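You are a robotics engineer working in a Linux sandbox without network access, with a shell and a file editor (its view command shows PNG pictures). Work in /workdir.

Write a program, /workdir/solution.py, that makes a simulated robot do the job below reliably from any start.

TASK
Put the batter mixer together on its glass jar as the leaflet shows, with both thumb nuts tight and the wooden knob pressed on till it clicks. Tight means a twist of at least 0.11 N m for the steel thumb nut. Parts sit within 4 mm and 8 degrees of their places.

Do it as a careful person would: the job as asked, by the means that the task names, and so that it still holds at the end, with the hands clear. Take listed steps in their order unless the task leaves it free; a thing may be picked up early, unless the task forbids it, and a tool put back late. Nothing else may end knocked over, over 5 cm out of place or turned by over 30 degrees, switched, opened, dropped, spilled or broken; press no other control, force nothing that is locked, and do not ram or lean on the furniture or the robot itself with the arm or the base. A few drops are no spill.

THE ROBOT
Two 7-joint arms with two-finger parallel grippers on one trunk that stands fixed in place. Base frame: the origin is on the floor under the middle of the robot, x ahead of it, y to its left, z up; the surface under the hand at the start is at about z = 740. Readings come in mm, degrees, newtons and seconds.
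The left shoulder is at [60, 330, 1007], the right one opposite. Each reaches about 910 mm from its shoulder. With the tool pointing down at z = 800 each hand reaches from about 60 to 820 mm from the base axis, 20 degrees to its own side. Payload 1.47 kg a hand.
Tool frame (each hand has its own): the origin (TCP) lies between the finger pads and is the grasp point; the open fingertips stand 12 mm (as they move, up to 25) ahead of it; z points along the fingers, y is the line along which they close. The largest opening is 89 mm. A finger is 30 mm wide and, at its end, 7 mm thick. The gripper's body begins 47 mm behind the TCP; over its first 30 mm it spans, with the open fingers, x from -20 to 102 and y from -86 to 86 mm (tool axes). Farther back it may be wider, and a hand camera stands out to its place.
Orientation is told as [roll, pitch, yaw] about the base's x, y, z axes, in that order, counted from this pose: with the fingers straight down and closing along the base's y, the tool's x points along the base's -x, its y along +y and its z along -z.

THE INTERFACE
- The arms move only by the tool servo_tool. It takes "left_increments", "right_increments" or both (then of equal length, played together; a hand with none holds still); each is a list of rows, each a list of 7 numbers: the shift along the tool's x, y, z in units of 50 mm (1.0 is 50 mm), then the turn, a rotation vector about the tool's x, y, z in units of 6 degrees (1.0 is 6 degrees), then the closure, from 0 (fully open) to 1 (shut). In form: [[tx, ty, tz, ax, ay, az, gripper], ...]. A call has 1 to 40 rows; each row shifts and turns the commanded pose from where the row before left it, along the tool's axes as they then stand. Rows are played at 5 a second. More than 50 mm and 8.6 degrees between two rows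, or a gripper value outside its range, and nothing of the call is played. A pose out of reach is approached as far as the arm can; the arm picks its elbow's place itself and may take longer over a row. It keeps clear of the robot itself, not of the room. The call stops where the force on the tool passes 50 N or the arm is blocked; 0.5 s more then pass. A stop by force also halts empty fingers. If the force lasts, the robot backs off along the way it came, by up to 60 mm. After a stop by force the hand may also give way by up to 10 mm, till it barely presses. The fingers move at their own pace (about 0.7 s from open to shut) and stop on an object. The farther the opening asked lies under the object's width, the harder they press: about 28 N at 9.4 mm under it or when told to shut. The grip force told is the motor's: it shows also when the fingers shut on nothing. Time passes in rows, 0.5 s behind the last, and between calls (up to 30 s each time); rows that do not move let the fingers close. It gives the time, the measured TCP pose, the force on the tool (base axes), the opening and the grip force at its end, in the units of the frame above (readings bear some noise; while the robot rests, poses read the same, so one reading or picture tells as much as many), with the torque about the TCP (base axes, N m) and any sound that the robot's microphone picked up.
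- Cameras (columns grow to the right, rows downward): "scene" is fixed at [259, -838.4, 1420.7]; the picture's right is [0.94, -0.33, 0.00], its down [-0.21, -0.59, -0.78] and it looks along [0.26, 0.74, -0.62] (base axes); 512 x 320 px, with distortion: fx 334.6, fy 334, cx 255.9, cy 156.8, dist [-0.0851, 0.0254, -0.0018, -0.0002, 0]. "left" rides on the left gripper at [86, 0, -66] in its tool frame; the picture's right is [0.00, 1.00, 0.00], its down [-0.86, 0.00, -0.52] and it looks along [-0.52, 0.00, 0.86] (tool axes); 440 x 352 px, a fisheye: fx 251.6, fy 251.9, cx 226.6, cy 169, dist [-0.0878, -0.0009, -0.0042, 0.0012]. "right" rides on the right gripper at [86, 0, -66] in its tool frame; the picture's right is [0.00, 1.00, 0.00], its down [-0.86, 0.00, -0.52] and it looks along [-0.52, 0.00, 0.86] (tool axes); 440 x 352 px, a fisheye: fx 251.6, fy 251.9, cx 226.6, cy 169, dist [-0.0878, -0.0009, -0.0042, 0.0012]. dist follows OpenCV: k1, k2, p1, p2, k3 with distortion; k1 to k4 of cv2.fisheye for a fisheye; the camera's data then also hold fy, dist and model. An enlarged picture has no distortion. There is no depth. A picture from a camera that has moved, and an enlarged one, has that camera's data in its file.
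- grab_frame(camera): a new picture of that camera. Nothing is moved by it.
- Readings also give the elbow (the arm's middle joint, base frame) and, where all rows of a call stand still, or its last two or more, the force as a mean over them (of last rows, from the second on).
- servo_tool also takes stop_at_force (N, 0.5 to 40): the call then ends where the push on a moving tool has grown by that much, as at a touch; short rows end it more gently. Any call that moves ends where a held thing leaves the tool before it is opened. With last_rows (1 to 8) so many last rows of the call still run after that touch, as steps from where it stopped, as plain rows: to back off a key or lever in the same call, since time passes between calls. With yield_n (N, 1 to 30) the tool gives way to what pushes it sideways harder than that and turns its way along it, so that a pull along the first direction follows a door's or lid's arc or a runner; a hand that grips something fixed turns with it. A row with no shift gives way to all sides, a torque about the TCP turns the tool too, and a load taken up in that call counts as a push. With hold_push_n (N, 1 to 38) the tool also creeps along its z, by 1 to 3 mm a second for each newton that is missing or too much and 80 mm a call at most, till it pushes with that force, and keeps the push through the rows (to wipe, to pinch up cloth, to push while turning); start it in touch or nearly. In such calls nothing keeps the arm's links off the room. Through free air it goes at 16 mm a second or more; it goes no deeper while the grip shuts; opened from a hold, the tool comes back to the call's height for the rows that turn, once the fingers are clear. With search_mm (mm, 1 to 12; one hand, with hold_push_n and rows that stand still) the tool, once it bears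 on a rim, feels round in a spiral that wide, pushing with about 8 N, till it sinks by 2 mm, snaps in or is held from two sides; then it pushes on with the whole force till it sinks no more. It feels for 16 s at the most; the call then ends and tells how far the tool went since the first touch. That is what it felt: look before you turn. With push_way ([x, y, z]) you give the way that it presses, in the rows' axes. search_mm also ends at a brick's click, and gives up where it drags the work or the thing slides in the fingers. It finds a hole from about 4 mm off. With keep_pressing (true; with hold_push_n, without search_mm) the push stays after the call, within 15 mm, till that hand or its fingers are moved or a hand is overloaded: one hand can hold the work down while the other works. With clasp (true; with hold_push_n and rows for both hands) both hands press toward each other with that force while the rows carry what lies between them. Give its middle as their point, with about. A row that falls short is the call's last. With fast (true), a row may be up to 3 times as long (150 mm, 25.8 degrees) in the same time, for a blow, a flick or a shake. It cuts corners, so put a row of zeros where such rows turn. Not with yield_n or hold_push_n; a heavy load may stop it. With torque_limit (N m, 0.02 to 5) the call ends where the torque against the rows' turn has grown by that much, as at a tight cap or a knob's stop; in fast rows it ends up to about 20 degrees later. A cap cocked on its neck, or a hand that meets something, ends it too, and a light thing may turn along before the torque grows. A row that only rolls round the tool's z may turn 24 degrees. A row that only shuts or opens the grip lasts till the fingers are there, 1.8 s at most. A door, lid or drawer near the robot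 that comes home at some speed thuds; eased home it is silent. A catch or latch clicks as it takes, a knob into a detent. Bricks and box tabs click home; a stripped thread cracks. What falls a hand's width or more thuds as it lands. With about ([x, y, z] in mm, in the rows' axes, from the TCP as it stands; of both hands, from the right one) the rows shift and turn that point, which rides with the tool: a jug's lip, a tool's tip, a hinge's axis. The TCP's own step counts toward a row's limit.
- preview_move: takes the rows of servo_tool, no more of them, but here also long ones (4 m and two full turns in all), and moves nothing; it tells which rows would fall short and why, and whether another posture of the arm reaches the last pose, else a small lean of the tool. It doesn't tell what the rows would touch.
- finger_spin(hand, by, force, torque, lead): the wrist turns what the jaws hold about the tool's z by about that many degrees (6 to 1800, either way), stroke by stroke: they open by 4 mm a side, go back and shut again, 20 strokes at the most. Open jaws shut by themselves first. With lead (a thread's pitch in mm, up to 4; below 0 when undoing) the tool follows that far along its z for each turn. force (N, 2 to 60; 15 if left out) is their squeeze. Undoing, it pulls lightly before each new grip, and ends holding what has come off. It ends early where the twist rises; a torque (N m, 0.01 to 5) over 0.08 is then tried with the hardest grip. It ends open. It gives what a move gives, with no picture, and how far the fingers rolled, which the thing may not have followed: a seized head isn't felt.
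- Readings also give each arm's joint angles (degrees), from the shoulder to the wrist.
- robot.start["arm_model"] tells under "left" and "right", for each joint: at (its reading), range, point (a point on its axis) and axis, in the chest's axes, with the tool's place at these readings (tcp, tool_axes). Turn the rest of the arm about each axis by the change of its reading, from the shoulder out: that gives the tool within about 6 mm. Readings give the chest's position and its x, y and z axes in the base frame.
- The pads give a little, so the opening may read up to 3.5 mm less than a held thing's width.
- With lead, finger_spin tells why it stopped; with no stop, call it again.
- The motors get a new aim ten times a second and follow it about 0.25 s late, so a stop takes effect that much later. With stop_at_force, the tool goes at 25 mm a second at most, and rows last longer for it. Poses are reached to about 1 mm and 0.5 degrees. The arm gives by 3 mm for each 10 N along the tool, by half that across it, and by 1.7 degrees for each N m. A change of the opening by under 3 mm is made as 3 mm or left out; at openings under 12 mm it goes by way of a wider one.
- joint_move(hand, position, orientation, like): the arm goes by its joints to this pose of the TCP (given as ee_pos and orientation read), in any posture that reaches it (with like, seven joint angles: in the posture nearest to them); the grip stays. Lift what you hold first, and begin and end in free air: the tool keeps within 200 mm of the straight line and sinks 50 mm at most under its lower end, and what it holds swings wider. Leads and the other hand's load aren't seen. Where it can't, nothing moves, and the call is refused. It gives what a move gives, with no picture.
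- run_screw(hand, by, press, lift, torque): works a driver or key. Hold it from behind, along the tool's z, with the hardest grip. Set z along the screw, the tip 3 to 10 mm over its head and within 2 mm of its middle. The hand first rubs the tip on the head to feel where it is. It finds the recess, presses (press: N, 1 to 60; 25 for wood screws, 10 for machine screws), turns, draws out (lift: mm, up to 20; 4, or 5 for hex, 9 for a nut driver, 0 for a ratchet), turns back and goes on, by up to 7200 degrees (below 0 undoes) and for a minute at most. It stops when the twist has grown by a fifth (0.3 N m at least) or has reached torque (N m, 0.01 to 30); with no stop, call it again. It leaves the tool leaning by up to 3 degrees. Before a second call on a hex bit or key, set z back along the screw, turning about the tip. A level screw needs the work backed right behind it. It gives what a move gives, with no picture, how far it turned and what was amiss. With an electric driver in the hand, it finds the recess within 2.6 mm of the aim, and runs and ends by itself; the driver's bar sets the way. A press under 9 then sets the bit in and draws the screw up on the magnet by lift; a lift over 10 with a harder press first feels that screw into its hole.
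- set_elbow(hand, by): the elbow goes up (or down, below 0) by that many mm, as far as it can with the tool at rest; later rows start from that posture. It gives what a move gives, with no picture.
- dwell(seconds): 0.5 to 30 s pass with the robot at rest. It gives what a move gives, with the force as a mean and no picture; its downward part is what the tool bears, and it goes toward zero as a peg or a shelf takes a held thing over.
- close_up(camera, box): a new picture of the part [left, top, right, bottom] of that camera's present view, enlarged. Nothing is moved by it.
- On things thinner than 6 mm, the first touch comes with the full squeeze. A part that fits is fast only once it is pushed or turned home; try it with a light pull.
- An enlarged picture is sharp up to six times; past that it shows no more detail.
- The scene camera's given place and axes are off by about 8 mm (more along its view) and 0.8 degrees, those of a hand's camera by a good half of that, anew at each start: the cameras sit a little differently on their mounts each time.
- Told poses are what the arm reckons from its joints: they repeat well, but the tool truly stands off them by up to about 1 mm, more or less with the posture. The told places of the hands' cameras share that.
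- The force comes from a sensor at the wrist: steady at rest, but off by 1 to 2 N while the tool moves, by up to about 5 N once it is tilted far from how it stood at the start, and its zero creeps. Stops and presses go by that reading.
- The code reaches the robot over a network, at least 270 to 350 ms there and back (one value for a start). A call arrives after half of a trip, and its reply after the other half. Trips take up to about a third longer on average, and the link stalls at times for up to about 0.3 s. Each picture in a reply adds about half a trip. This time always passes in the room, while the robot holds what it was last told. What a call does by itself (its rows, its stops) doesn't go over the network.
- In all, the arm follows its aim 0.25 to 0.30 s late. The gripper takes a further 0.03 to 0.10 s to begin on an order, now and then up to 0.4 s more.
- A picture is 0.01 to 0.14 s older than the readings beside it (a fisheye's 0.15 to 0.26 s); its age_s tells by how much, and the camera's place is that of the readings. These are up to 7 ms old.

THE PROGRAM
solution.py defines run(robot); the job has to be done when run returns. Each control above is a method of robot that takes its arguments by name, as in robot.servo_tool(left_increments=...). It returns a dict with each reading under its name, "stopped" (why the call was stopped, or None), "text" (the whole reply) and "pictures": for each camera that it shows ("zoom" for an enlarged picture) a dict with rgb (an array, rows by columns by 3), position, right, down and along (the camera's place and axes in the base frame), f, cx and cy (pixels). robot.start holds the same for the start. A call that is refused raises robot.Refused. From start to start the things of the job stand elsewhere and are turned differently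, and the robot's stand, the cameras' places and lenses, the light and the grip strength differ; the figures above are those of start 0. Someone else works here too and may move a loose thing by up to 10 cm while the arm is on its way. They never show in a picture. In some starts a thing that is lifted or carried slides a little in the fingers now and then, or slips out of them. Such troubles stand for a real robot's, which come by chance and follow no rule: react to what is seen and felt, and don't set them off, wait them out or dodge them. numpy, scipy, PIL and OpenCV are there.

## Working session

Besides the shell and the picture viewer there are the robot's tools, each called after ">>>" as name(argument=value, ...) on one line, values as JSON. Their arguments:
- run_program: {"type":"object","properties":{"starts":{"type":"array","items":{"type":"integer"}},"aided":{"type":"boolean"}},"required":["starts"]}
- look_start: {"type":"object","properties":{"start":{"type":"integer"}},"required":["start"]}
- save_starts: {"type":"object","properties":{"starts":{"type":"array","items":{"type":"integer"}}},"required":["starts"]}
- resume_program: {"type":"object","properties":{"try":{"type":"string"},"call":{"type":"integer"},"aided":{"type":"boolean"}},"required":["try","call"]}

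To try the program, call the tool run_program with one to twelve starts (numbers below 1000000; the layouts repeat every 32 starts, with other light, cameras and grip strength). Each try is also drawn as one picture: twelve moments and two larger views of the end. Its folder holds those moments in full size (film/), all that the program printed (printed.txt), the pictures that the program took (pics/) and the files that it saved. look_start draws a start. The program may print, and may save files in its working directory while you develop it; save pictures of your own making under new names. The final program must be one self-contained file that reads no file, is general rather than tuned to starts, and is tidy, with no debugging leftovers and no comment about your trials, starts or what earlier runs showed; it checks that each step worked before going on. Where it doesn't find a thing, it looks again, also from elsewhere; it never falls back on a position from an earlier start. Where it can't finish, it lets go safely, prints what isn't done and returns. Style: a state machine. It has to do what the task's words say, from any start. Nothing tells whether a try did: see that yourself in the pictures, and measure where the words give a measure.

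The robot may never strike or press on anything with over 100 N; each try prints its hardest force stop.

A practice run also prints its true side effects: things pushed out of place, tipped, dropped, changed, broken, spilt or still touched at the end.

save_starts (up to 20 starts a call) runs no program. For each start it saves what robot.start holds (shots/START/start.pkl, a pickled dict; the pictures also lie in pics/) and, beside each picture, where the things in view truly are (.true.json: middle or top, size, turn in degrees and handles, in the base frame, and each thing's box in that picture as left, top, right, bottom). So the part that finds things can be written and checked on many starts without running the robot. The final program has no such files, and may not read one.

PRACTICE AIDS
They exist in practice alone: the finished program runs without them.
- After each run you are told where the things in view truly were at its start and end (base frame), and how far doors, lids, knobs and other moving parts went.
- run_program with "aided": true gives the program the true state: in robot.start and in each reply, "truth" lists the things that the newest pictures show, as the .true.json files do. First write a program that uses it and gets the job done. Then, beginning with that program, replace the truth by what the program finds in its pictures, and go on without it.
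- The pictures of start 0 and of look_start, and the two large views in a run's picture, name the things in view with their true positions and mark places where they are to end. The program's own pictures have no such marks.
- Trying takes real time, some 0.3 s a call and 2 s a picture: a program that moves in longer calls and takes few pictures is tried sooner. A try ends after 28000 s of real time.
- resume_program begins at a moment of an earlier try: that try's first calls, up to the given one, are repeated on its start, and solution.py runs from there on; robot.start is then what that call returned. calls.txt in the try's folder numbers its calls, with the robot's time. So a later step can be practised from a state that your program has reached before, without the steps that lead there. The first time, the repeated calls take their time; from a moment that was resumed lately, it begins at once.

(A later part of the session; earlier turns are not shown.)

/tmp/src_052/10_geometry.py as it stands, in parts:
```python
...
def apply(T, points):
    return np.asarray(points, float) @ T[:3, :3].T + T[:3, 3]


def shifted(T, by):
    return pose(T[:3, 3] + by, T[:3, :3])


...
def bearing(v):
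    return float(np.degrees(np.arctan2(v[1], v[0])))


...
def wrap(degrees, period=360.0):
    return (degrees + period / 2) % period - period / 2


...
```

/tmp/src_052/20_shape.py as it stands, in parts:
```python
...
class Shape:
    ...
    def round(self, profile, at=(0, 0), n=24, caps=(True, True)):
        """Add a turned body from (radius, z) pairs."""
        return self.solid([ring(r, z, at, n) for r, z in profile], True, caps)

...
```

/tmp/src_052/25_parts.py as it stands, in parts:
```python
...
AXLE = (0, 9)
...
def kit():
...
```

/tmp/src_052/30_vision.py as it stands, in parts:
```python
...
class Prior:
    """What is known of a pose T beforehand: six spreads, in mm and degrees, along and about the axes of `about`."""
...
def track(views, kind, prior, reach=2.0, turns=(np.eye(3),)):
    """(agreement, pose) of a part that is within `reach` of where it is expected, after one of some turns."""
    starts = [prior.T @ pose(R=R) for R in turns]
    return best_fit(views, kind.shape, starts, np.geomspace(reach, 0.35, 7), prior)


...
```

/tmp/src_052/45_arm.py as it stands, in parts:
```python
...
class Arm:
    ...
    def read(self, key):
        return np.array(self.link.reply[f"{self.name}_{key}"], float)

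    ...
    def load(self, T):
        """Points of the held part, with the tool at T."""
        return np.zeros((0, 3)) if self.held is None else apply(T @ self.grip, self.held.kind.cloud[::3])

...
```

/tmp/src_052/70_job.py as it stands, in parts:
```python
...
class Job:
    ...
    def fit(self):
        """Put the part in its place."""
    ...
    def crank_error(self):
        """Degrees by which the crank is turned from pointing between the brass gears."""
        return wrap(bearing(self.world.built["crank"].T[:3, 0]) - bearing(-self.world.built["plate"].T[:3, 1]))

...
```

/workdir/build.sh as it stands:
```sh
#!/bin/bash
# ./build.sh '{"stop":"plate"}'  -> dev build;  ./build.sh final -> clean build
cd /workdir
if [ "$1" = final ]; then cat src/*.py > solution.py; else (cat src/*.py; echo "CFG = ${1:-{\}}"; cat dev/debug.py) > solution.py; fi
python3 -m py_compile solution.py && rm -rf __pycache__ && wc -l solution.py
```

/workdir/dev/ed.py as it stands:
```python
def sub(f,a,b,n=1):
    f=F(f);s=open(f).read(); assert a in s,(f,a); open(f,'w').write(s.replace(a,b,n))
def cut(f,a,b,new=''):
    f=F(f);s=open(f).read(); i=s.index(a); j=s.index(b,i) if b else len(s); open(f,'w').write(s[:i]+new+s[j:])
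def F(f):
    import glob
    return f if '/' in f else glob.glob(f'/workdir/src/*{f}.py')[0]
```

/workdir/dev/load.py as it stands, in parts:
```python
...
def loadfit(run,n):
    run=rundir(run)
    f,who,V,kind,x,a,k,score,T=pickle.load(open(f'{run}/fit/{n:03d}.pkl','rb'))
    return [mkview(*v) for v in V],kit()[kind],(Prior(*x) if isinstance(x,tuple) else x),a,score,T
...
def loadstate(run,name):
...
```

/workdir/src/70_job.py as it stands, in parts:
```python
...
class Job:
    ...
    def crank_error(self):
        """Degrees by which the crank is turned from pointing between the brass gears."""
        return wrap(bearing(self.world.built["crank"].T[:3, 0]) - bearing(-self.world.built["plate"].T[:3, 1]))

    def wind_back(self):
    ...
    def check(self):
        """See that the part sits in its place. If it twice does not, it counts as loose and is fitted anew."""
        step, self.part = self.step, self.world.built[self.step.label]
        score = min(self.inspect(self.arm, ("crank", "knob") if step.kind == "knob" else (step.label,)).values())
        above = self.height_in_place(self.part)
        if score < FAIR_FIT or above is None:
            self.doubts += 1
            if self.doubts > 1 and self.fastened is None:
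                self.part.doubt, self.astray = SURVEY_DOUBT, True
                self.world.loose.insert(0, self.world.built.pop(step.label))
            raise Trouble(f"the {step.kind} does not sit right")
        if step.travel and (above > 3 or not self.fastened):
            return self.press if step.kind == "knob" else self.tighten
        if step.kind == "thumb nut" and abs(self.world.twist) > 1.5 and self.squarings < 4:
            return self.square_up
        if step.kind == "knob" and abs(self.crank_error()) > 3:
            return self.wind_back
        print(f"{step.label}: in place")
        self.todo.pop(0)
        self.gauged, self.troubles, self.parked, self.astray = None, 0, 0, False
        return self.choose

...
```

```bash
cd /workdir; export OMP_NUM_THREADS=1; cat dev/load.py; cat > /tmp/t8.py <<'E'
exec(open('/workdir/dev/load.py').read())
import re
jar=kit()['jar']
for run in sorted(glob.glob('/workdir/runs/051_start*')+glob.glob('/workdir/runs/049_start*')):
    L=open(run+'/log.txt').read()
    j=re.findall(r'fit(\d+) locate_base . jar',L); p=re.findall(r'fit(\d+) locate_base . bridged plate',L)
    if not j or len(p)<3 or 'knob: press' not in L: continue
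    name=os.path.basename(run); J0=loadfit(name,int(j[-1]))[-1]
    out=f'{name} '
    for tag,n in (('before press',p[-2]),('end',p[-1])):
        V,kind,x,a,score,P=loadfit(name,int(n))
        for v in V: v.screens=[(s,T) for s,T in v.screens if s is not jar.shape]+[(kind.shape,P)]
        s,J=max((track(V,jar,Prior(shifted(J0,np.array([dx,0,0.])),(4,4,.2,.2,.2,.5)),2) for dx in (0,1.5,3)),key=first)
        out+=f'| {tag}: a={s:.2f} jar moved {np.round((J-J0)[:2,3],1)} plate-jar {np.round((P-J)[:2,3],1)} '
    print(out,flush=True)
E
python3 /tmp/t8.py
```

```text
import glob,pickle,time,json,os,sys
for _f in sorted(glob.glob('/workdir/src/*.py')): exec(compile(open(_f).read(),_f,'exec'),globals())
np.set_printoptions(precision=2,suppress=True,linewidth=170)
def truth(s):
    seen={}
    for c in ['scene','left','right']:
        for t in json.load(open(f'/workdir/shots/{s%32}/pics/000_{c}.true.json'))['things']:
            seen[(t['name'],tuple(t['centre']))]=t
    return list(seen.values())
def sheet(name,ims,n=4):
    ims=list(ims)
    while len(ims)%n: ims.append(ims[0]*0)
    cv2.imwrite(name,np.vstack([np.hstack(ims[i:i+n]) for i in range(0,len(ims),n)])[:,:,::-1])
def mkview(name,pic,told,cam,scr):
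    p=dict(pic);p['rgb']=cv2.imdecode(p['rgb'],1);p.update(position=told[:3,3],right=told[:3,0],down=told[:3,1],along=told[:3,2])
    return View(p,name,told,inv(told)@cam,[(kit()[n].shape if n in kit() else finger_shape(),at) for n,at in scr])
def rundir(run):
    return f'/workdir/runs/{run}' if os.path.isdir(f'/workdir/runs/{run}') else sorted(glob.glob(f'/workdir/runs/{run}*'))[-1]
def loadfit(run,n):
    run=rundir(run)
    f,who,V,kind,x,a,k,score,T=pickle.load(open(f'{run}/fit/{n:03d}.pkl','rb'))
    return [mkview(*v) for v in V],kit()[kind],(Prior(*x) if isinstance(x,tuple) else x),a,score,T
def dots(v,shape,T,z=2,col=(255,0,0),im=None):
    im=cv2.resize(v.rgb,None,fx=z,fy=z,interpolation=cv2.INTER_CUBIC) if im is None else im
    for u in v.visible(shape,T)[1]: cv2.circle(im,tuple(np.round((u+.5)*z-.5).astype(int)),1,col,-1)
    return im
def loadstate(run,name):
    run=rundir(run)
    job=Job.__new__(Job);link=Link.__new__(Link)
    class U(pickle.Unpickler):
        def persistent_load(self,i):
            return {'kind':lambda:kit()[i[1]],'step':lambda:[s for s in STEPS if s.label==i[1]][0],'link':lambda:link,'job':lambda:job,'cls':lambda:globals()[i[1]]}[i[0]]()
    n,d,reply,_=U(open(f'{run}/state/{name}.pkl','rb')).load()
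    job.__dict__.update(d);link.reply=reply
    job.world.__dict__.setdefault('bumps',[]);job.world.__dict__.setdefault('twist',0.0);job.__dict__.setdefault('squarings',0);job.__dict__.setdefault('site',None);job.__dict__.setdefault('gauged',None);job.__dict__.setdefault('parked',0);job.__dict__.setdefault('astray',False)
    for a in job.arms:
        a.__dict__.setdefault('zeros',np.zeros(7));a.__dict__.setdefault('shunned',[]);a.__dict__.setdefault('stuck',False);a.chain.__dict__.setdefault('column',balls(a.chain.shoulder - 270 * Z, a.chain.shoulder, 110, 5))
    return job
def picview(run,n):
    """A View from a picture of a run's pics folder (told camera, no correction)."""
    d=rundir(run); j=json.load(open(f'{d}/pics/{n:03d}_zoom.json')); j['rgb']=cv2.imread(f'{d}/pics/{n:03d}_zoom.png')[:,:,::-1].copy()
    return View(j,'left',camera_pose(j),np.eye(4))
def pics_of(run,point,maxr=70):
    out=[]
    for f in glob.glob(rundir(run)+'/pics/*_zoom.json'):
        n=int(os.path.basename(f).split('_')[0]); j=json.load(open(f)); q=apply(inv(camera_pose(j)),point)
        if q[2]>0:
            u=lens_project({k:j[k] for k in ('f','cx','cy')},q); 
            w=j.get('width',440); h=j.get('height',440)
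            if abs(u[0]-w/2)<w/4 and abs(u[1]-h/2)<h/4 and w/2/j['f']*q[2]<maxr: out.append(n)
    return sorted(out)
049_start1 | before press: a=0.62 jar moved [-0.1  0.4] plate-jar [0.7 2.1] | end: a=0.63 jar moved [ 0.8 -0.5] plate-jar [0.3 1.1] 
049_start2 | before press: a=0.48 jar moved [ 1.1 -1. ] plate-jar [ 0.3 -1.1] | end: a=0.72 jar moved [1.1 0.3] plate-jar [ 1.5 -0.1] 
049_start7 | before press: a=0.63 jar moved [-0.2 -0.2] plate-jar [1.1 1.6] | end: a=0.62 jar moved [ 0.1 -0.6] plate-jar [0.9 2.2] 
051_start106 | before press: a=0.54 jar moved [-0.2 -1. ] plate-jar [ 1.5 -0.1] | end: a=0.55 jar moved [ 1.7 -1.1] plate-jar [ 1.  -0.7] 
051_start111 | before press: a=0.46 jar moved [ 0.4 -1. ] plate-jar [-0.2 -0. ] | end: a=0.50 jar moved [ 0.8 -0.8] plate-jar [1.4 0.4] 
051_start115 | before press: a=0.60 jar moved [ 1.4 -0.1] plate-jar [0.  0.4] | end: a=0.59 jar moved [ 2.9 -0.2] plate-jar [ 1.1 -0. ] 
051_start117 | before press: a=0.61 jar moved [0.2 0.4] plate-jar [0.7 0.1] | end: a=0.66 jar moved [ 1.4 -0.6] plate-jar [0.9 0.9] 
```

```bash
cd /workdir; tail -14 runs/052_start126/calls.txt; cp solution.py /tmp/final_solution.py; md5sum /tmp/final_solution.py
```

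```text
850 2321.8 s servo_tool
851 2323.5 s servo_tool
852 2325.4 s servo_tool
853 2325.9 s close_up
854 2326.5 s close_up
855 2327.1 s close_up
856 2330.4 s servo_tool
857 2330.8 s close_up
858 2331.3 s close_up
859 2331.9 s close_up
860 2337.4 s servo_tool
861 2342.9 s servo_tool
862 2344.2 s servo_tool
863 2345.7 s servo_tool
bc09429cbf8b6bc727b29f713537bd8e  /tmp/final_solution.py
```

```bash
cd /workdir; cat > solution.py <<'E'
def run(robot):
    seen = {}
    for reply in [robot.start] + [robot.grab_frame(camera=c) for c in ("left", "right", "scene")]:
        things = reply.get("truth") or []
        things = things.get("things", things) if isinstance(things, dict) else things
        for thing in things:
            seen[str(thing)[:170]] = 1
    print("\n".join(seen))
E
```

```text
(no output)
```

>>> resume_program(try="052_start126", call=859, aided=true)

```text
start 126: the program ran to its end; ended at 2334 s after 3 calls; force stops 0; side effects: none; picture: runs/054_start126/film.png
truly, at the start (base frame, mm): wire beater middle [641.0, 105.0, 767.0], turned -66.0 degrees; wire beater middle [566.0, 173.0, 767.0], turned -83.0 degrees; cream gear plate middle [501.0, 349.0, 775.0], turned 69.0 degrees; small brass gear middle [381.0, -50.0, 758.0], turned 151.0 degrees; small brass gear middle [708.0, -149.0, 758.0], turned -36.0 degrees; large red gear middle [688.0, -296.0, 779.0], turned 151.0 degrees; green bridge middle [570.0, -180.0, 764.0], turned -90.0 degrees; green crank middle [490.0, -233.0, 767.0], turned 18.0 degrees; steel thumb nut middle [612.0, -382.0, 759.0], turned 2.0 degrees; steel thumb nut middle [541.0, -344.0, 759.0], turned 64.0 degrees; wooden crank knob middle [363.0, -241.0, 752.0], turned -149.0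 degrees; glass mixer jar middle [565.0, 20.0, 807.0], turned -90.0 degrees; oak parts board middle [545.0, 20.0, 754.0], turned -90.0 degrees
truly, at the end (base frame, mm): wire beater middle [551.0, 47.0, 823.0], turned -89.0 degrees; wire beater middle [550.0, -6.0, 823.0], turned 90.0 degrees; cream gear plate middle [567.0, 21.0, 879.0], turned -90.0 degrees; small brass gear middle [551.0, 47.0, 874.0], turned -87.0 degrees; small brass gear middle [551.0, -5.0, 874.0], turned -89.0 degrees; large red gear middle [577.0, 21.0, 895.0], turned 177.0 degrees; green bridge middle [577.0, 22.0, 885.0], turned 90.0 degrees; green crank middle [553.0, 23.0, 920.0], turned 177.0 degrees; steel thumb nut middle [577.0, 71.0, 896.0], turned 72.0 degrees; steel thumb nut middle [576.0, -29.0, 896.0], turned 74.0 degrees; wooden crank knob middle [530.0, 24.0, 936.0], turned 68.0 degrees; glass mixer jar middle [566.0, 20.0, 807.0], turned -90.0 degrees; oak parts board middle [545.0, 20.0, 754.0], turned -90.0 degrees; leaflet middle [863.0, -88.0, 873.0], turned -91.0 degrees
{'name': 'wire beater', 'centre': [551.0, 47.0, 823.0], 'size': [45.0, 45.0, 126.0], 'yaw': -89.0, 'tilt': 1, 'foot_top_z': [760.0, 886.0]}
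{'name': 'wire beater', 'centre': [550.0, -6.0, 823.0], 'size': [45.0, 45.0, 126.0], 'yaw': 90.0, 'tilt': 0, 'foot_top_z': [760.0, 886.0]}
{'name': 'cream gear plate', 'centre': [567.0, 21.0, 879.0], 'size': [126.0, 126.0, 46.0], 'yaw': -90.0, 'tilt': 0, 'foot_top_z': [856.0, 902.0]}
{'name': 'small brass gear', 'centre': [551.0, 47.0, 874.0], 'size': [23.0, 23.0, 12.0], 'yaw': -87.0, 'tilt': 0, 'foot_top_z': [868.0, 880.0]}
{'name': 'small brass gear', 'centre': [551.0, -5.0, 874.0], 'size': [23.0, 23.0, 12.0], 'yaw': -89.0, 'tilt': 0, 'foot_top_z': [868.0, 880.0]}
{'name': 'large red gear', 'centre': [577.0, 21.0, 895.0], 'size': [47.0, 47.0, 54.0], 'yaw': 177.0, 'tilt': 0, 'foot_top_z': [868.0, 922.0]}
{'name': 'green bridge', 'centre': [577.0, 22.0, 885.0], 'size': [126.0, 28.0, 8.0], 'yaw': 90.0, 'tilt': 0, 'foot_top_z': [881.0, 889.0]}
{'name': 'green crank', 'centre': [553.0, 23.0, 920.0], 'size': [70.0, 22.0, 30.0], 'yaw': 177.0, 'tilt': 3, 'foot_top_z': [904.0, 937.0]}
{'name': 'steel thumb nut', 'centre': [577.0, 71.0, 896.0], 'size': [27.0, 27.0, 14.0], 'yaw': 72.0, 'tilt': 0, 'foot_top_z': [889.0, 903.0]}
{'name': 'steel thumb nut', 'centre': [576.0, -29.0, 896.0], 'size': [27.0, 27.0, 14.0], 'yaw': 74.0, 'tilt': 0, 'foot_top_z': [889.0, 903.0]}
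{'name': 'wooden crank knob', 'centre': [530.0, 24.0, 936.0], 'size': [25.0, 25.0, 36.0], 'yaw': 68.0, 'tilt': 3, 'foot_top_z': [918.0, 955.0]}
{'name': 'glass mixer jar', 'centre': [566.0, 20.0, 807.0], 'size': [122.0, 122.0, 110.0], 'yaw': -90.0, 'tilt': 0, 'foot_top_z': [752.0, 862.0]}
{'name': 'oak parts board', 'centre': [545.0, 20.0, 754.0], 'size': [860.0, 340.0, 28.0], 'yaw': -90.0, 'tilt': 0, 'foot_top_z': [740.0, 768.0]}
{'name': 'leaflet', 'centre': [863.0, -88.0, 873.0], 'size': [420.0, 193.0, 265.0], 'yaw': -91.0, 'tilt': 0, 'foot_top_z': [740.0, 1005.0]}
```

```bash
cd /workdir; cp /tmp/final_solution.py solution.py; md5sum solution.py runs/053_start125/solution.py
```

```text
bc09429cbf8b6bc727b29f713537bd8e  solution.py
bc09429cbf8b6bc727b29f713537bd8e  runs/053_start125/solution.py
```

```bash
cd /workdir; export OMP_NUM_THREADS=1; grep -H "had to be turned back" runs/0[45]*_start*/printed.txt | cut -c1-120; cat > /tmp/t9.py <<'E'
exec(open('/workdir/dev/load.py').read())
for run in sorted(glob.glob('/workdir/runs/04[4-9]_start*')+glob.glob('/workdir/runs/051_start*')):
    fs=sorted(glob.glob(run+'/state/*.pkl'),key=lambda f:int(os.path.basename(f).split('_')[0]))
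    out=[]
    for f in fs:
        n=os.path.basename(f)[:-4]
        if n.endswith(('wind_back','finish')):
            try: job=loadstate(os.path.basename(run),n)
            except Exception as e: continue
            b=job.world.built
            if 'knob' not in b: continue
            P=b['plate'].T
            by_knob=wrap(bearing(b['knob'].core-apply(P,[*AXLE,0]))-bearing(-P[:3,1]))
            out.append(f"{n.split('_',1)[1]}: crank {job.crank_error():.1f} knob {by_knob:.1f} twist {job.world.twist:.1f}")
    if out: print(os.path.basename(run),' | '.join(out),flush=True)
E
python3 /tmp/t9.py
```

```text
runs/045_start77/printed.txt:knob: the crank stood 11 degrees off and had to be turned back
runs/046_start77/printed.txt:knob: the crank stood 71 degrees off and had to be turned back
runs/047_start77/printed.txt:knob: the crank stood 131 degrees off and had to be turned back
runs/047_start77/printed.txt:knob: the crank stood 63 degrees off and had to be turned back
runs/053_start109/printed.txt:knob: the crank stood 4 degrees off and had to be turned back
044_start69 finish: crank -0.6 knob 0.3 twist 0.0
044_start75 finish: crank -1.0 knob -1.0 twist 0.0
044_start76 finish: crank -0.1 knob 0.7 twist 0.0
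044_start77 finish: crank 0.9 knob 0.2 twist 0.0
044_start78 finish: crank 0.0 knob -0.8 twist 0.0
044_start80 finish: crank -0.2 knob -0.5 twist 0.0
044_start84 finish: crank 0.3 knob -1.4 twist 0.0
044_start93 finish: crank -0.8 knob -0.6 twist 0.0
045_start77 wind_back: crank 11.0 knob 11.2 twist 0.0 | finish: crank 1.0 knob 0.7 twist 0.0
046_start77 wind_back: crank 71.1 knob 77.6 twist 0.0 | finish: crank -161.7 knob 157.4 twist 0.0
047_start77 wind_back: crank 131.2 knob 132.9 twist 0.0 | wind_back: crank 63.0 knob 62.4 twist 0.0 | finish: crank 0.0 knob -1.3 twist 0.0
048_start100 finish: crank -1.7 knob -1.5 twist 0.0
048_start104 finish: crank -0.4 knob -0.2 twist 0.0
048_start105 finish: crank 2.7 knob 2.1 twist 0.0
048_start96 finish: crank -0.3 knob -1.3 twist 0.0
048_start97 finish: crank -2.0 knob -0.5 twist 0.0
048_start98 finish: crank 0.4 knob -0.3 twist 0.0
048_start99 finish: crank -0.1 knob 0.1 twist 0.0
049_start1 finish: crank 0.2 knob 1.8 twist 0.0
049_start2 finish: crank -1.8 knob -0.5 twist 0.0
049_start7 finish: crank -1.3 knob -1.5 twist 0.0
051_start106 finish: crank -0.7 knob -0.7 twist -0.6
051_start111 finish: crank 0.6 knob 0.0 twist -1.3
051_start115 finish: crank 0.2 knob 0.5 twist -0.0
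051_start117 finish: crank -1.8 knob -0.6 twist 0.1
```

```bash
cd /workdir; python3 - <<'E'
exec(open('dev/ed.py').read())
sub('job','''        """Degrees by which the crank is turned from pointing between the brass gears."""
        return wrap(bearing(self.world.built["crank"].T[:3, 0]) - bearing(-self.world.built["plate"].T[:3, 1]))
''','''        """Degrees by which the crank has carried the knob round the axle from its place between the brass gears."""
        knob, plate = self.world.built["knob"], self.world.built["plate"].T
        return wrap(bearing(knob.core - apply(plate, [*AXLE, 0])) - bearing(-plate[:3, 1]))
''')
sub('job','abs(self.crank_error()) > 3:','abs(self.crank_error()) > 2:')
E
./build.sh final; diff /tmp/final_solution.py solution.py; awk '{if(length($0)>120)print FNR}' solution.py; export OMP_NUM_THREADS=1; python3 /tmp/t9.py | tail -4; md5sum solution.py; ls runs | sed 's/.*start//' | sort -nu | tail -5
```

```text
2540 solution.py
2460,2461c2460,2462
<         """Degrees by which the crank is turned from pointing between the brass gears."""
<         return wrap(bearing(self.world.built["crank"].T[:3, 0]) - bearing(-self.world.built["plate"].T[:3, 1]))
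---
>         """Degrees by which the crank has carried the knob round the axle from its place between the brass gears."""
>         knob, plate = self.world.built["knob"], self.world.built["plate"].T
>         return wrap(bearing(knob.core - apply(plate, [*AXLE, 0])) - bearing(-plate[:3, 1]))
2499c2500
<         if step.kind == "knob" and abs(self.crank_error()) > 3:
---
>         if step.kind == "knob" and abs(self.crank_error()) > 2:
051_start106 finish: crank -0.7 knob -0.7 twist -0.6
051_start111 finish: crank 0.0 knob 0.0 twist -1.3
051_start115 finish: crank 0.5 knob 0.5 twist -0.0
051_start117 finish: crank -0.6 knob -0.6 twist 0.1
99d5439147e7d9e49863a7c62b402afb  solution.py
123
124
125
126
127
```

>>> run_program(starts=[128,129,130,131,132,134,135,158])

```text
start 128: the program ran to its end; ended at 2005 s after 728 calls; force stops 0; side effects: none; picture: runs/055_start128/film.png
truly, at the start (base frame, mm): wire beater middle [600.0, 112.0, 771.0], turned -90.0 degrees; wire beater middle [661.0, 49.0, 771.0], turned -81.0 degrees; cream gear plate middle [454.0, 204.0, 775.0], turned 150.0 degrees; small brass gear middle [629.0, -327.0, 758.0], turned 141.0 degrees; small brass gear middle [610.0, -276.0, 758.0], turned 177.0 degrees; large red gear middle [580.0, -392.0, 779.0], turned -116.0 degrees; green bridge middle [570.0, -280.0, 764.0], turned -90.0 degrees; green crank middle [396.0, 2.0, 767.0], turned -178.0 degrees; steel thumb nut middle [548.0, -495.0, 759.0], turned 65.0 degrees; steel thumb nut middle [684.0, -435.0, 759.0], turned -1.0 degrees; wooden crank knob middle [488.0, -346.0, 764.0], turned 107.0 degrees; glass mixer jar middle [565.0, -80.0, 807.0], turned -90.0 degrees; oak parts board middle [545.0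, -80.0, 754.0], turned -90.0 degrees
truly, at the end (base frame, mm): wire beater middle [551.0, -54.0, 823.0], turned 90.0 degrees; wire beater middle [551.0, -106.0, 823.0], turned 0.0 degrees; cream gear plate middle [568.0, -81.0, 879.0], turned -90.0 degrees; small brass gear middle [552.0, -55.0, 874.0], turned -179.0 degrees; small brass gear middle [551.0, -107.0, 874.0], turned 0.0 degrees; large red gear middle [577.0, -81.0, 895.0], turned -90.0 degrees; green bridge middle [577.0, -81.0, 885.0], turned -90.0 degrees; green crank middle [554.0, -81.0, 920.0], turned 180.0 degrees; steel thumb nut middle [577.0, -31.0, 896.0], turned 13.0 degrees; steel thumb nut middle [576.0, -131.0, 896.0], turned -17.0 degrees; wooden crank knob middle [530.0, -80.0, 936.0], turned -32.0 degrees
beater 1: in place
beater 2: in place
plate: in place
brass gear 1: in place
brass gear 2: in place
red gear: in place
bridge: in place
thumb nut 1: in place
thumb nut 2: in place
crank: in place
knob: in place
The mixer is put together.

start 129: the program ran to its end; ended at 2249 s after 772 calls; force stops 0; side effects: none; picture: runs/055_start129/film.png
truly, at the start (base frame, mm): wire beater middle [585.0, 463.0, 756.0], turned -147.0 degrees; wire beater middle [382.0, 263.0, 771.0], turned -121.0 degrees; cream gear plate middle [349.0, 413.0, 775.0], turned 108.0 degrees; small brass gear middle [268.0, -56.0, 758.0], turned -175.0 degrees; small brass gear middle [528.0, 129.0, 758.0], turned -176.0 degrees; large red gear middle [392.0, -258.0, 779.0], turned 102.0 degrees; green bridge middle [420.0, -80.0, 764.0], turned -90.0 degrees; green crank middle [244.0, 213.0, 767.0], turned -10.0 degrees; steel thumb nut middle [268.0, -230.0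, 759.0], turned 125.0 degrees; steel thumb nut middle [490.0, -196.0, 759.0], turned -45.0 degrees; wooden crank knob middle [339.0, -60.0, 764.0], turned 21.0 degrees; glass mixer jar middle [415.0, 120.0, 807.0], turned -90.0 degrees; oak parts board middle [395.0, 120.0, 754.0], turned -90.0 degrees
truly, at the end (base frame, mm): wire beater middle [402.0, 94.0, 823.0], turned 91.0 degrees; wire beater middle [402.0, 146.0, 823.0], turned -90.0 degrees; cream gear plate middle [419.0, 120.0, 879.0], turned -90.0 degrees; small brass gear middle [403.0, 94.0, 874.0], turned -89.0 degrees; small brass gear middle [402.0, 147.0, 874.0], turned 0.0 degrees; large red gear middle [428.0, 120.0, 895.0], turned 88.0 degrees; green bridge middle [428.0, 120.0, 885.0], turned -90.0 degrees; green crank middle [405.0, 121.0, 920.0], turned 178.0 degrees; steel thumb nut middle [428.0, 70.0, 896.0], turned 104.0 degrees; steel thumb nut middle [428.0, 170.0, 896.0], turned -16.0 degrees; wooden crank knob middle [381.0, 121.0, 936.0], turned -32.0 degrees; pot stand frame middle [505.0, -715.0, 749.0], turned -90.0 degrees; dark slat middle [605.0, -685.0, 749.0], turned -88.0 degrees; dark slat middle [649.0, -685.0, 749.0], turned -91.0 degrees
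beater 1: in place
beater 2: in place
plate: in place
brass gear 1: in place
brass gear 2: the jaws did not get hold of the brass gear
brass gear 2: the brass gear is not where it seemed to be
brass gear 2: in place
red gear: in place
bridge: in place
thumb nut 1: in place
thumb nut 2: in place
crank: in place
knob: in place
The mixer is put together.

start 130: the program ran to its end; ended at 2017 s after 701 calls; force stops 0; side effects: none; picture: runs/055_start130/film.png
truly, at the start (base frame, mm): wire beater middle [512.0, 404.0, 771.0], turned 54.0 degrees; wire beater middle [591.0, 258.0, 755.0], turned 17.0 degrees; cream gear plate middle [346.0, 392.0, 775.0], turned -154.0 degrees; small brass gear middle [284.0, -166.0, 758.0], turned 88.0 degrees; small brass gear middle [505.0, 81.0, 758.0], turned 164.0 degrees; large red gear middle [495.0, -286.0, 779.0], turned 33.0 degrees; green bridge middle [420.0, -130.0, 764.0], turned -90.0 degrees; green crank middle [224.0, -67.0, 767.0], turned 18.0 degrees; steel thumb nut middle [232.0, -265.0, 759.0], turned -59.0 degrees; steel thumb nut middle [343.0, -284.0, 759.0], turned 91.0 degrees; wooden crank knob middle [600.0, -250.0, 752.0], turned 45.0 degrees; glass mixer jar middle [415.0, 70.0, 807.0], turned -90.0 degrees; oak parts board middle [395.0, 70.0, 754.0], turned -90.0 degrees; leaflet middle [727.0, -31.0, 873.0], turned -88.0 degrees
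truly, at the end (base frame, mm): wire beater middle [400.0, 97.0, 823.0], turned 178.0 degrees; wire beater middle [400.0, 44.0, 823.0], turned -180.0 degrees; cream gear plate middle [416.0, 71.0, 879.0], turned -90.0 degrees; small brass gear middle [400.0, 45.0, 874.0], turned 90.0 degrees; small brass gear middle [400.0, 97.0, 874.0], turned 178.0 degrees; large red gear middle [425.0, 71.0, 895.0], turned -3.0 degrees; green bridge middle [425.0, 70.0, 885.0], turned -90.0 degrees; green crank middle [402.0, 72.0, 921.0], turned 177.0 degrees; steel thumb nut middle [425.0, 21.0, 896.0], turned 163.0 degrees; steel thumb nut middle [425.0, 121.0, 896.0], turned 72.0 degrees; wooden crank knob middle [378.0, 72.0, 937.0], turned -66.0 degrees; pot stand frame middle [505.0, -765.0, 749.0], turned -90.0 degrees; dark slat middle [605.0, -735.0, 749.0], turned -88.0 degrees
beater 1: in place
beater 2: in place
plate: in place
brass gear 1: in place
brass gear 2: in place
red gear: in place
bridge: in place
thumb nut 1: in place
thumb nut 2: in place
crank: in place
knob: in place
The mixer is put together.

start 131: the program ran to its end; ended at 2525 s after 933 calls; force stops 0; side effects: none; picture: runs/055_start131/film.png
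truly, at the start (base frame, mm): wire beater middle [551.0, 256.0, 771.0], turned -16.0 degrees; wire beater middle [443.0, 246.0, 771.0], turned 128.0 degrees; cream gear plate middle [484.0, 446.0, 775.0], turned 26.0 degrees; small brass gear middle [329.0, -115.0, 758.0], turned 162.0 degrees; small brass gear middle [477.0, -69.0, 758.0], turned -179.0 degrees; large red gear middle [540.0, -170.0, 779.0], turned -105.0 degrees; green bridge middle [420.0, -80.0, 764.0], turned -90.0 degrees; green crank middle [302.0, -48.0, 767.0], turned 21.0 degrees; steel thumb nut middle [297.0, -168.0, 759.0], turned -32.0 degrees; steel thumb nut middle [362.0, -254.0, 759.0], turned 32.0 degrees; wooden crank knob middle [196.0, -45.0, 752.0], turned -156.0 degrees; glass mixer jar middle [415.0, 120.0, 807.0], turned -90.0 degrees; oak parts board middle [395.0, 120.0, 754.0], turned -90.0 degrees
truly, at the end (base frame, mm): wire beater middle [400.0, 146.0, 823.0], turned 88.0 degrees; wire beater middle [401.0, 94.0, 823.0], turned -179.0 degrees; cream gear plate middle [417.0, 120.0, 879.0], turned -90.0 degrees; small brass gear middle [401.0, 146.0, 874.0], turned 177.0 degrees; small brass gear middle [401.0, 94.0, 874.0], turned 90.0 degrees; large red gear middle [427.0, 120.0, 895.0], turned -178.0 degrees; green bridge middle [426.0, 120.0, 885.0], turned -90.0 degrees; green crank middle [403.0, 120.0, 920.0], turned -178.0 degrees; steel thumb nut middle [426.0, 170.0, 896.0], turned 45.0 degrees; steel thumb nut middle [426.0, 70.0, 896.0], turned 51.0 degrees; wooden crank knob middle [379.0, 119.0, 936.0], turned 96.0 degrees; pot stand frame middle [505.0, -715.0, 749.0], turned -90.0 degrees; dark slat middle [605.0, -685.0, 749.0], turned -88.0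 degrees; dark slat middle [649.0, -685.0, 749.0], turned -91.0 degrees
beater 1: in place
beater 2: in place
plate: the plate does not go on
plate: in place
brass gear 1: in place
brass gear 2: in place
red gear: in place
bridge: the bridge slipped out of the fingers
bridge: in place
thumb nut 1: in place
thumb nut 2: in place
crank: the crank slipped out of the fingers
crank: the crank is not where it seemed to be
crank: in place
knob: in place
The mixer is put together.

start 132: the program ran to its end; ended at 1367 s after 443 calls; force stops 0; side effects: none; picture: runs/055_start132/film.png
truly, at the start (base frame, mm): wire beater middle [734.0, 194.0, 756.0], turned -102.0 degrees; wire beater middle [671.0, 40.0, 773.0], turned -169.0 degrees; cream gear plate middle [460.0, 194.0, 775.0], turned 12.0 degrees; small brass gear middle [531.0, -269.0, 758.0], turned -84.0 degrees; small brass gear middle [667.0, -36.0, 758.0], turned 1.0 degrees; large red gear middle [685.0, -400.0, 779.0], turned -142.0 degrees; green bridge middle [570.0, -280.0, 764.0], turned -90.0 degrees; green crank middle [698.0, -139.0, 767.0], turned -109.0 degrees; steel thumb nut middle [560.0, -469.0, 759.0], turned 98.0 degrees; steel thumb nut middle [496.0, -479.0, 759.0], turned -156.0 degrees; wooden crank knob middle [348.0, -306.0, 752.0], turned -153.0 degrees; glass mixer jar middle [565.0, -80.0, 807.0], turned -90.0 degrees; oak parts board middle [545.0, -80.0, 754.0], turned -90.0 degrees
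truly, at the end (base frame, mm): wire beater middle [549.0, -106.0, 823.0], turned -1.0 degrees; wire beater middle [549.0, -54.0, 823.0], turned 0.0 degrees; cream gear plate middle [566.0, -79.0, 879.0], turned -90.0 degrees; small brass gear middle [549.0, -54.0, 874.0], turned -88.0 degrees; small brass gear middle [622.0, -162.0, 758.0], turned -6.0 degrees; large red gear middle [685.0, -400.0, 779.0], turned -142.0 degrees; green bridge middle [570.0, -280.0, 764.0], turned -90.0 degrees; green crank middle [698.0, -139.0, 767.0], turned -109.0 degrees; steel thumb nut middle [560.0, -469.0, 759.0], turned 98.0 degrees; steel thumb nut middle [496.0, -479.0, 759.0], turned -156.0 degrees; wooden crank knob middle [448.0, 9.0, 764.0], turned 99.0 degrees
beater 1: in place
beater 2: in place
plate: in place
brass gear 1: in place
brass gear 2: the brass gear has shifted
brass gear 2: no grasp reaches the brass gear
brass gear 2: no grasp reaches the brass gear
brass gear 2: no grasp reaches the brass gear
brass gear 2: no grasp reaches the brass gear
brass gear 2: no grasp reaches the brass gear
brass gear 2: no grasp reaches the brass gear
brass gear 2: no grasp reaches the brass gear
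brass gear 2: no grasp reaches the brass gear
brass gear 2: no grasp reaches the brass gear
brass gear 2: the brass gear was hemmed in and had to be pushed aside
Not done: brass gear 2, red gear, bridge, thumb nut 1, thumb nut 2, crank, knob

start 134: the program ran to its end; ended at 2096 s after 752 calls; force stops 0; side effects: none; picture: runs/055_start134/film.png
truly, at the start (base frame, mm): wire beater middle [383.0, 12.0, 771.0], turned 163.0 degrees; wire beater middle [585.0, 88.0, 771.0], turned -146.0 degrees; cream gear plate middle [477.0, 278.0, 775.0], turned 62.0 degrees; small brass gear middle [655.0, -91.0, 758.0], turned -154.0 degrees; small brass gear middle [582.0, -220.0, 758.0], turned 89.0 degrees; large red gear middle [634.0, -376.0, 779.0], turned 159.0 degrees; green bridge middle [520.0, -230.0, 764.0], turned -90.0 degrees; green crank middle [479.0, 93.0, 767.0], turned -145.0 degrees; steel thumb nut middle [619.0, -313.0, 759.0], turned 162.0 degrees; steel thumb nut middle [382.0, -315.0, 759.0], turned 51.0 degrees; wooden crank knob middle [333.0, -182.0, 763.0], turned -131.0 degrees; glass mixer jar middle [515.0, -30.0, 807.0], turned -90.0 degrees; oak parts board middle [495.0, -30.0, 754.0], turned -90.0 degrees; leaflet middle [812.0, -42.0, 873.0], turned -85.0 degrees
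truly, at the end (base frame, mm): wire beater middle [501.0, -4.0, 823.0], turned 0.0 degrees; wire beater middle [502.0, -56.0, 823.0], turned 89.0 degrees; cream gear plate middle [518.0, -29.0, 879.0], turned -89.0 degrees; small brass gear middle [503.0, -56.0, 874.0], turned 90.0 degrees; small brass gear middle [503.0, -4.0, 874.0], turned 0.0 degrees; large red gear middle [527.0, -29.0, 895.0], turned -91.0 degrees; green bridge middle [528.0, -28.0, 885.0], turned 91.0 degrees; green crank middle [504.0, -29.0, 921.0], turned 179.0 degrees; steel thumb nut middle [528.0, -79.0, 896.0], turned 167.0 degrees; steel thumb nut middle [526.0, 21.0, 896.0], turned 45.0 degrees; wooden crank knob middle [480.0, -29.0, 937.0], turned -33.0 degrees
beater 1: in place
beater 2: in place
plate: in place
brass gear 1: in place
brass gear 2: in place
red gear: in place
bridge: in place
thumb nut 1: in place
thumb nut 2: in place
crank: in place
knob: in place
The mixer is put together.

start 135: the program ran to its end; ended at 2249 s after 824 calls; force stops 0; side effects: none; picture: runs/055_start135/film.png
truly, at the start (base frame, mm): wire beater middle [539.0, 330.0, 771.0], turned 28.0 degrees; wire beater middle [710.0, 403.0, 755.0], turned 168.0 degrees; cream gear plate middle [377.0, 218.0, 775.0], turned 169.0 degrees; small brass gear middle [326.0, -171.0, 758.0], turned -93.0 degrees; small brass gear middle [658.0, 159.0, 758.0], turned 51.0 degrees; large red gear middle [470.0, -285.0, 779.0], turned 100.0 degrees; green bridge middle [520.0, -130.0, 764.0], turned -90.0 degrees; green crank middle [353.0, 94.0, 767.0], turned -123.0 degrees; steel thumb nut middle [395.0, -254.0, 759.0], turned -164.0 degrees; steel thumb nut middle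 [396.0, -328.0, 759.0], turned -174.0 degrees; wooden crank knob middle [386.0, -70.0, 764.0], turned -145.0 degrees; glass mixer jar middle [515.0, 70.0, 807.0], turned -90.0 degrees; oak parts board middle [495.0, 70.0, 754.0], turned -90.0 degrees
truly, at the end (base frame, mm): wire beater middle [499.0, 95.0, 823.0], turned -179.0 degrees; wire beater middle [499.0, 43.0, 823.0], turned -90.0 degrees; cream gear plate middle [515.0, 69.0, 879.0], turned -90.0 degrees; small brass gear middle [499.0, 43.0, 874.0], turned -180.0 degrees; small brass gear middle [499.0, 95.0, 874.0], turned 1.0 degrees; large red gear middle [524.0, 68.0, 895.0], turned 91.0 degrees; green bridge middle [524.0, 68.0, 885.0], turned -90.0 degrees; green crank middle [501.0, 68.0, 920.0], turned -179.0 degrees; steel thumb nut middle [524.0, 118.0, 896.0], turned -166.0 degrees; steel thumb nut middle [524.0, 18.0, 896.0], turned -165.0 degrees; wooden crank knob middle [477.0, 68.0, 936.0], turned -36.0 degrees
beater 1: in place
beater 2: in place
plate: in place
brass gear 1: the brass gear slipped out of the fingers
brass gear 1: in place
brass gear 2: in place
red gear: in place
bridge: in place
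thumb nut 1: in place
thumb nut 2: in place
crank: the crank has shifted
crank: in place
knob: in place
The mixer is put together.

start 158: the program ran to its end; ended at 2340 s after 831 calls; force stops 0; side effects: none; picture: runs/055_start158/film.png
truly, at the start (base frame, mm): wire beater middle [641.0, 105.0, 767.0], turned -66.0 degrees; wire beater middle [566.0, 173.0, 767.0], turned -83.0 degrees; cream gear plate middle [501.0, 349.0, 775.0], turned 69.0 degrees; small brass gear middle [381.0, -50.0, 758.0], turned 151.0 degrees; small brass gear middle [708.0, -149.0, 758.0], turned -36.0 degrees; large red gear middle [688.0, -296.0, 779.0], turned 151.0 degrees; green bridge middle [570.0, -180.0, 764.0], turned -90.0 degrees; green crank middle [490.0, -233.0, 767.0], turned 18.0 degrees; steel thumb nut middle [612.0, -382.0, 759.0], turned 2.0 degrees; steel thumb nut middle [541.0, -344.0, 759.0], turned 64.0 degrees; wooden crank knob middle [363.0, -241.0, 752.0], turned -149.0 degrees; glass mixer jar middle [565.0, 20.0, 807.0], turned -90.0 degrees; oak parts board middle [545.0, 20.0, 754.0], turned -90.0 degrees
truly, at the end (base frame, mm): wire beater middle [551.0, 46.0, 823.0], turned 179.0 degrees; wire beater middle [551.0, -6.0, 823.0], turned 90.0 degrees; cream gear plate middle [568.0, 20.0, 879.0], turned -90.0 degrees; small brass gear middle [551.0, 47.0, 874.0], turned -1.0 degrees; small brass gear middle [551.0, -6.0, 874.0], turned 179.0 degrees; large red gear middle [577.0, 21.0, 895.0], turned 179.0 degrees; green bridge middle [577.0, 21.0, 885.0], turned -89.0 degrees; green crank middle [553.0, 21.0, 920.0], turned 179.0 degrees; steel thumb nut middle [577.0, -30.0, 896.0], turned -105.0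 degrees; steel thumb nut middle [576.0, 70.0, 896.0], turned 133.0 degrees; wooden crank knob middle [530.0, 21.0, 936.0], turned 59.0 degrees
beater 1: in place
beater 2: in place
plate: in place
brass gear 1: in place
brass gear 2: in place
red gear: in place
bridge: in place
thumb nut 1: in place
thumb nut 2: in place
crank: in place
knob: the crank stood 3 degrees off and had to be turned back
knob: the crank stood 3 degrees off and had to be turned back
knob: the crank stood 3 degrees off and had to be turned back
knob: the crank stood 2 degrees off and had to be turned back
knob: the crank stood 4 degrees off and had to be turned back
knob: in place
The mixer is put together.
```

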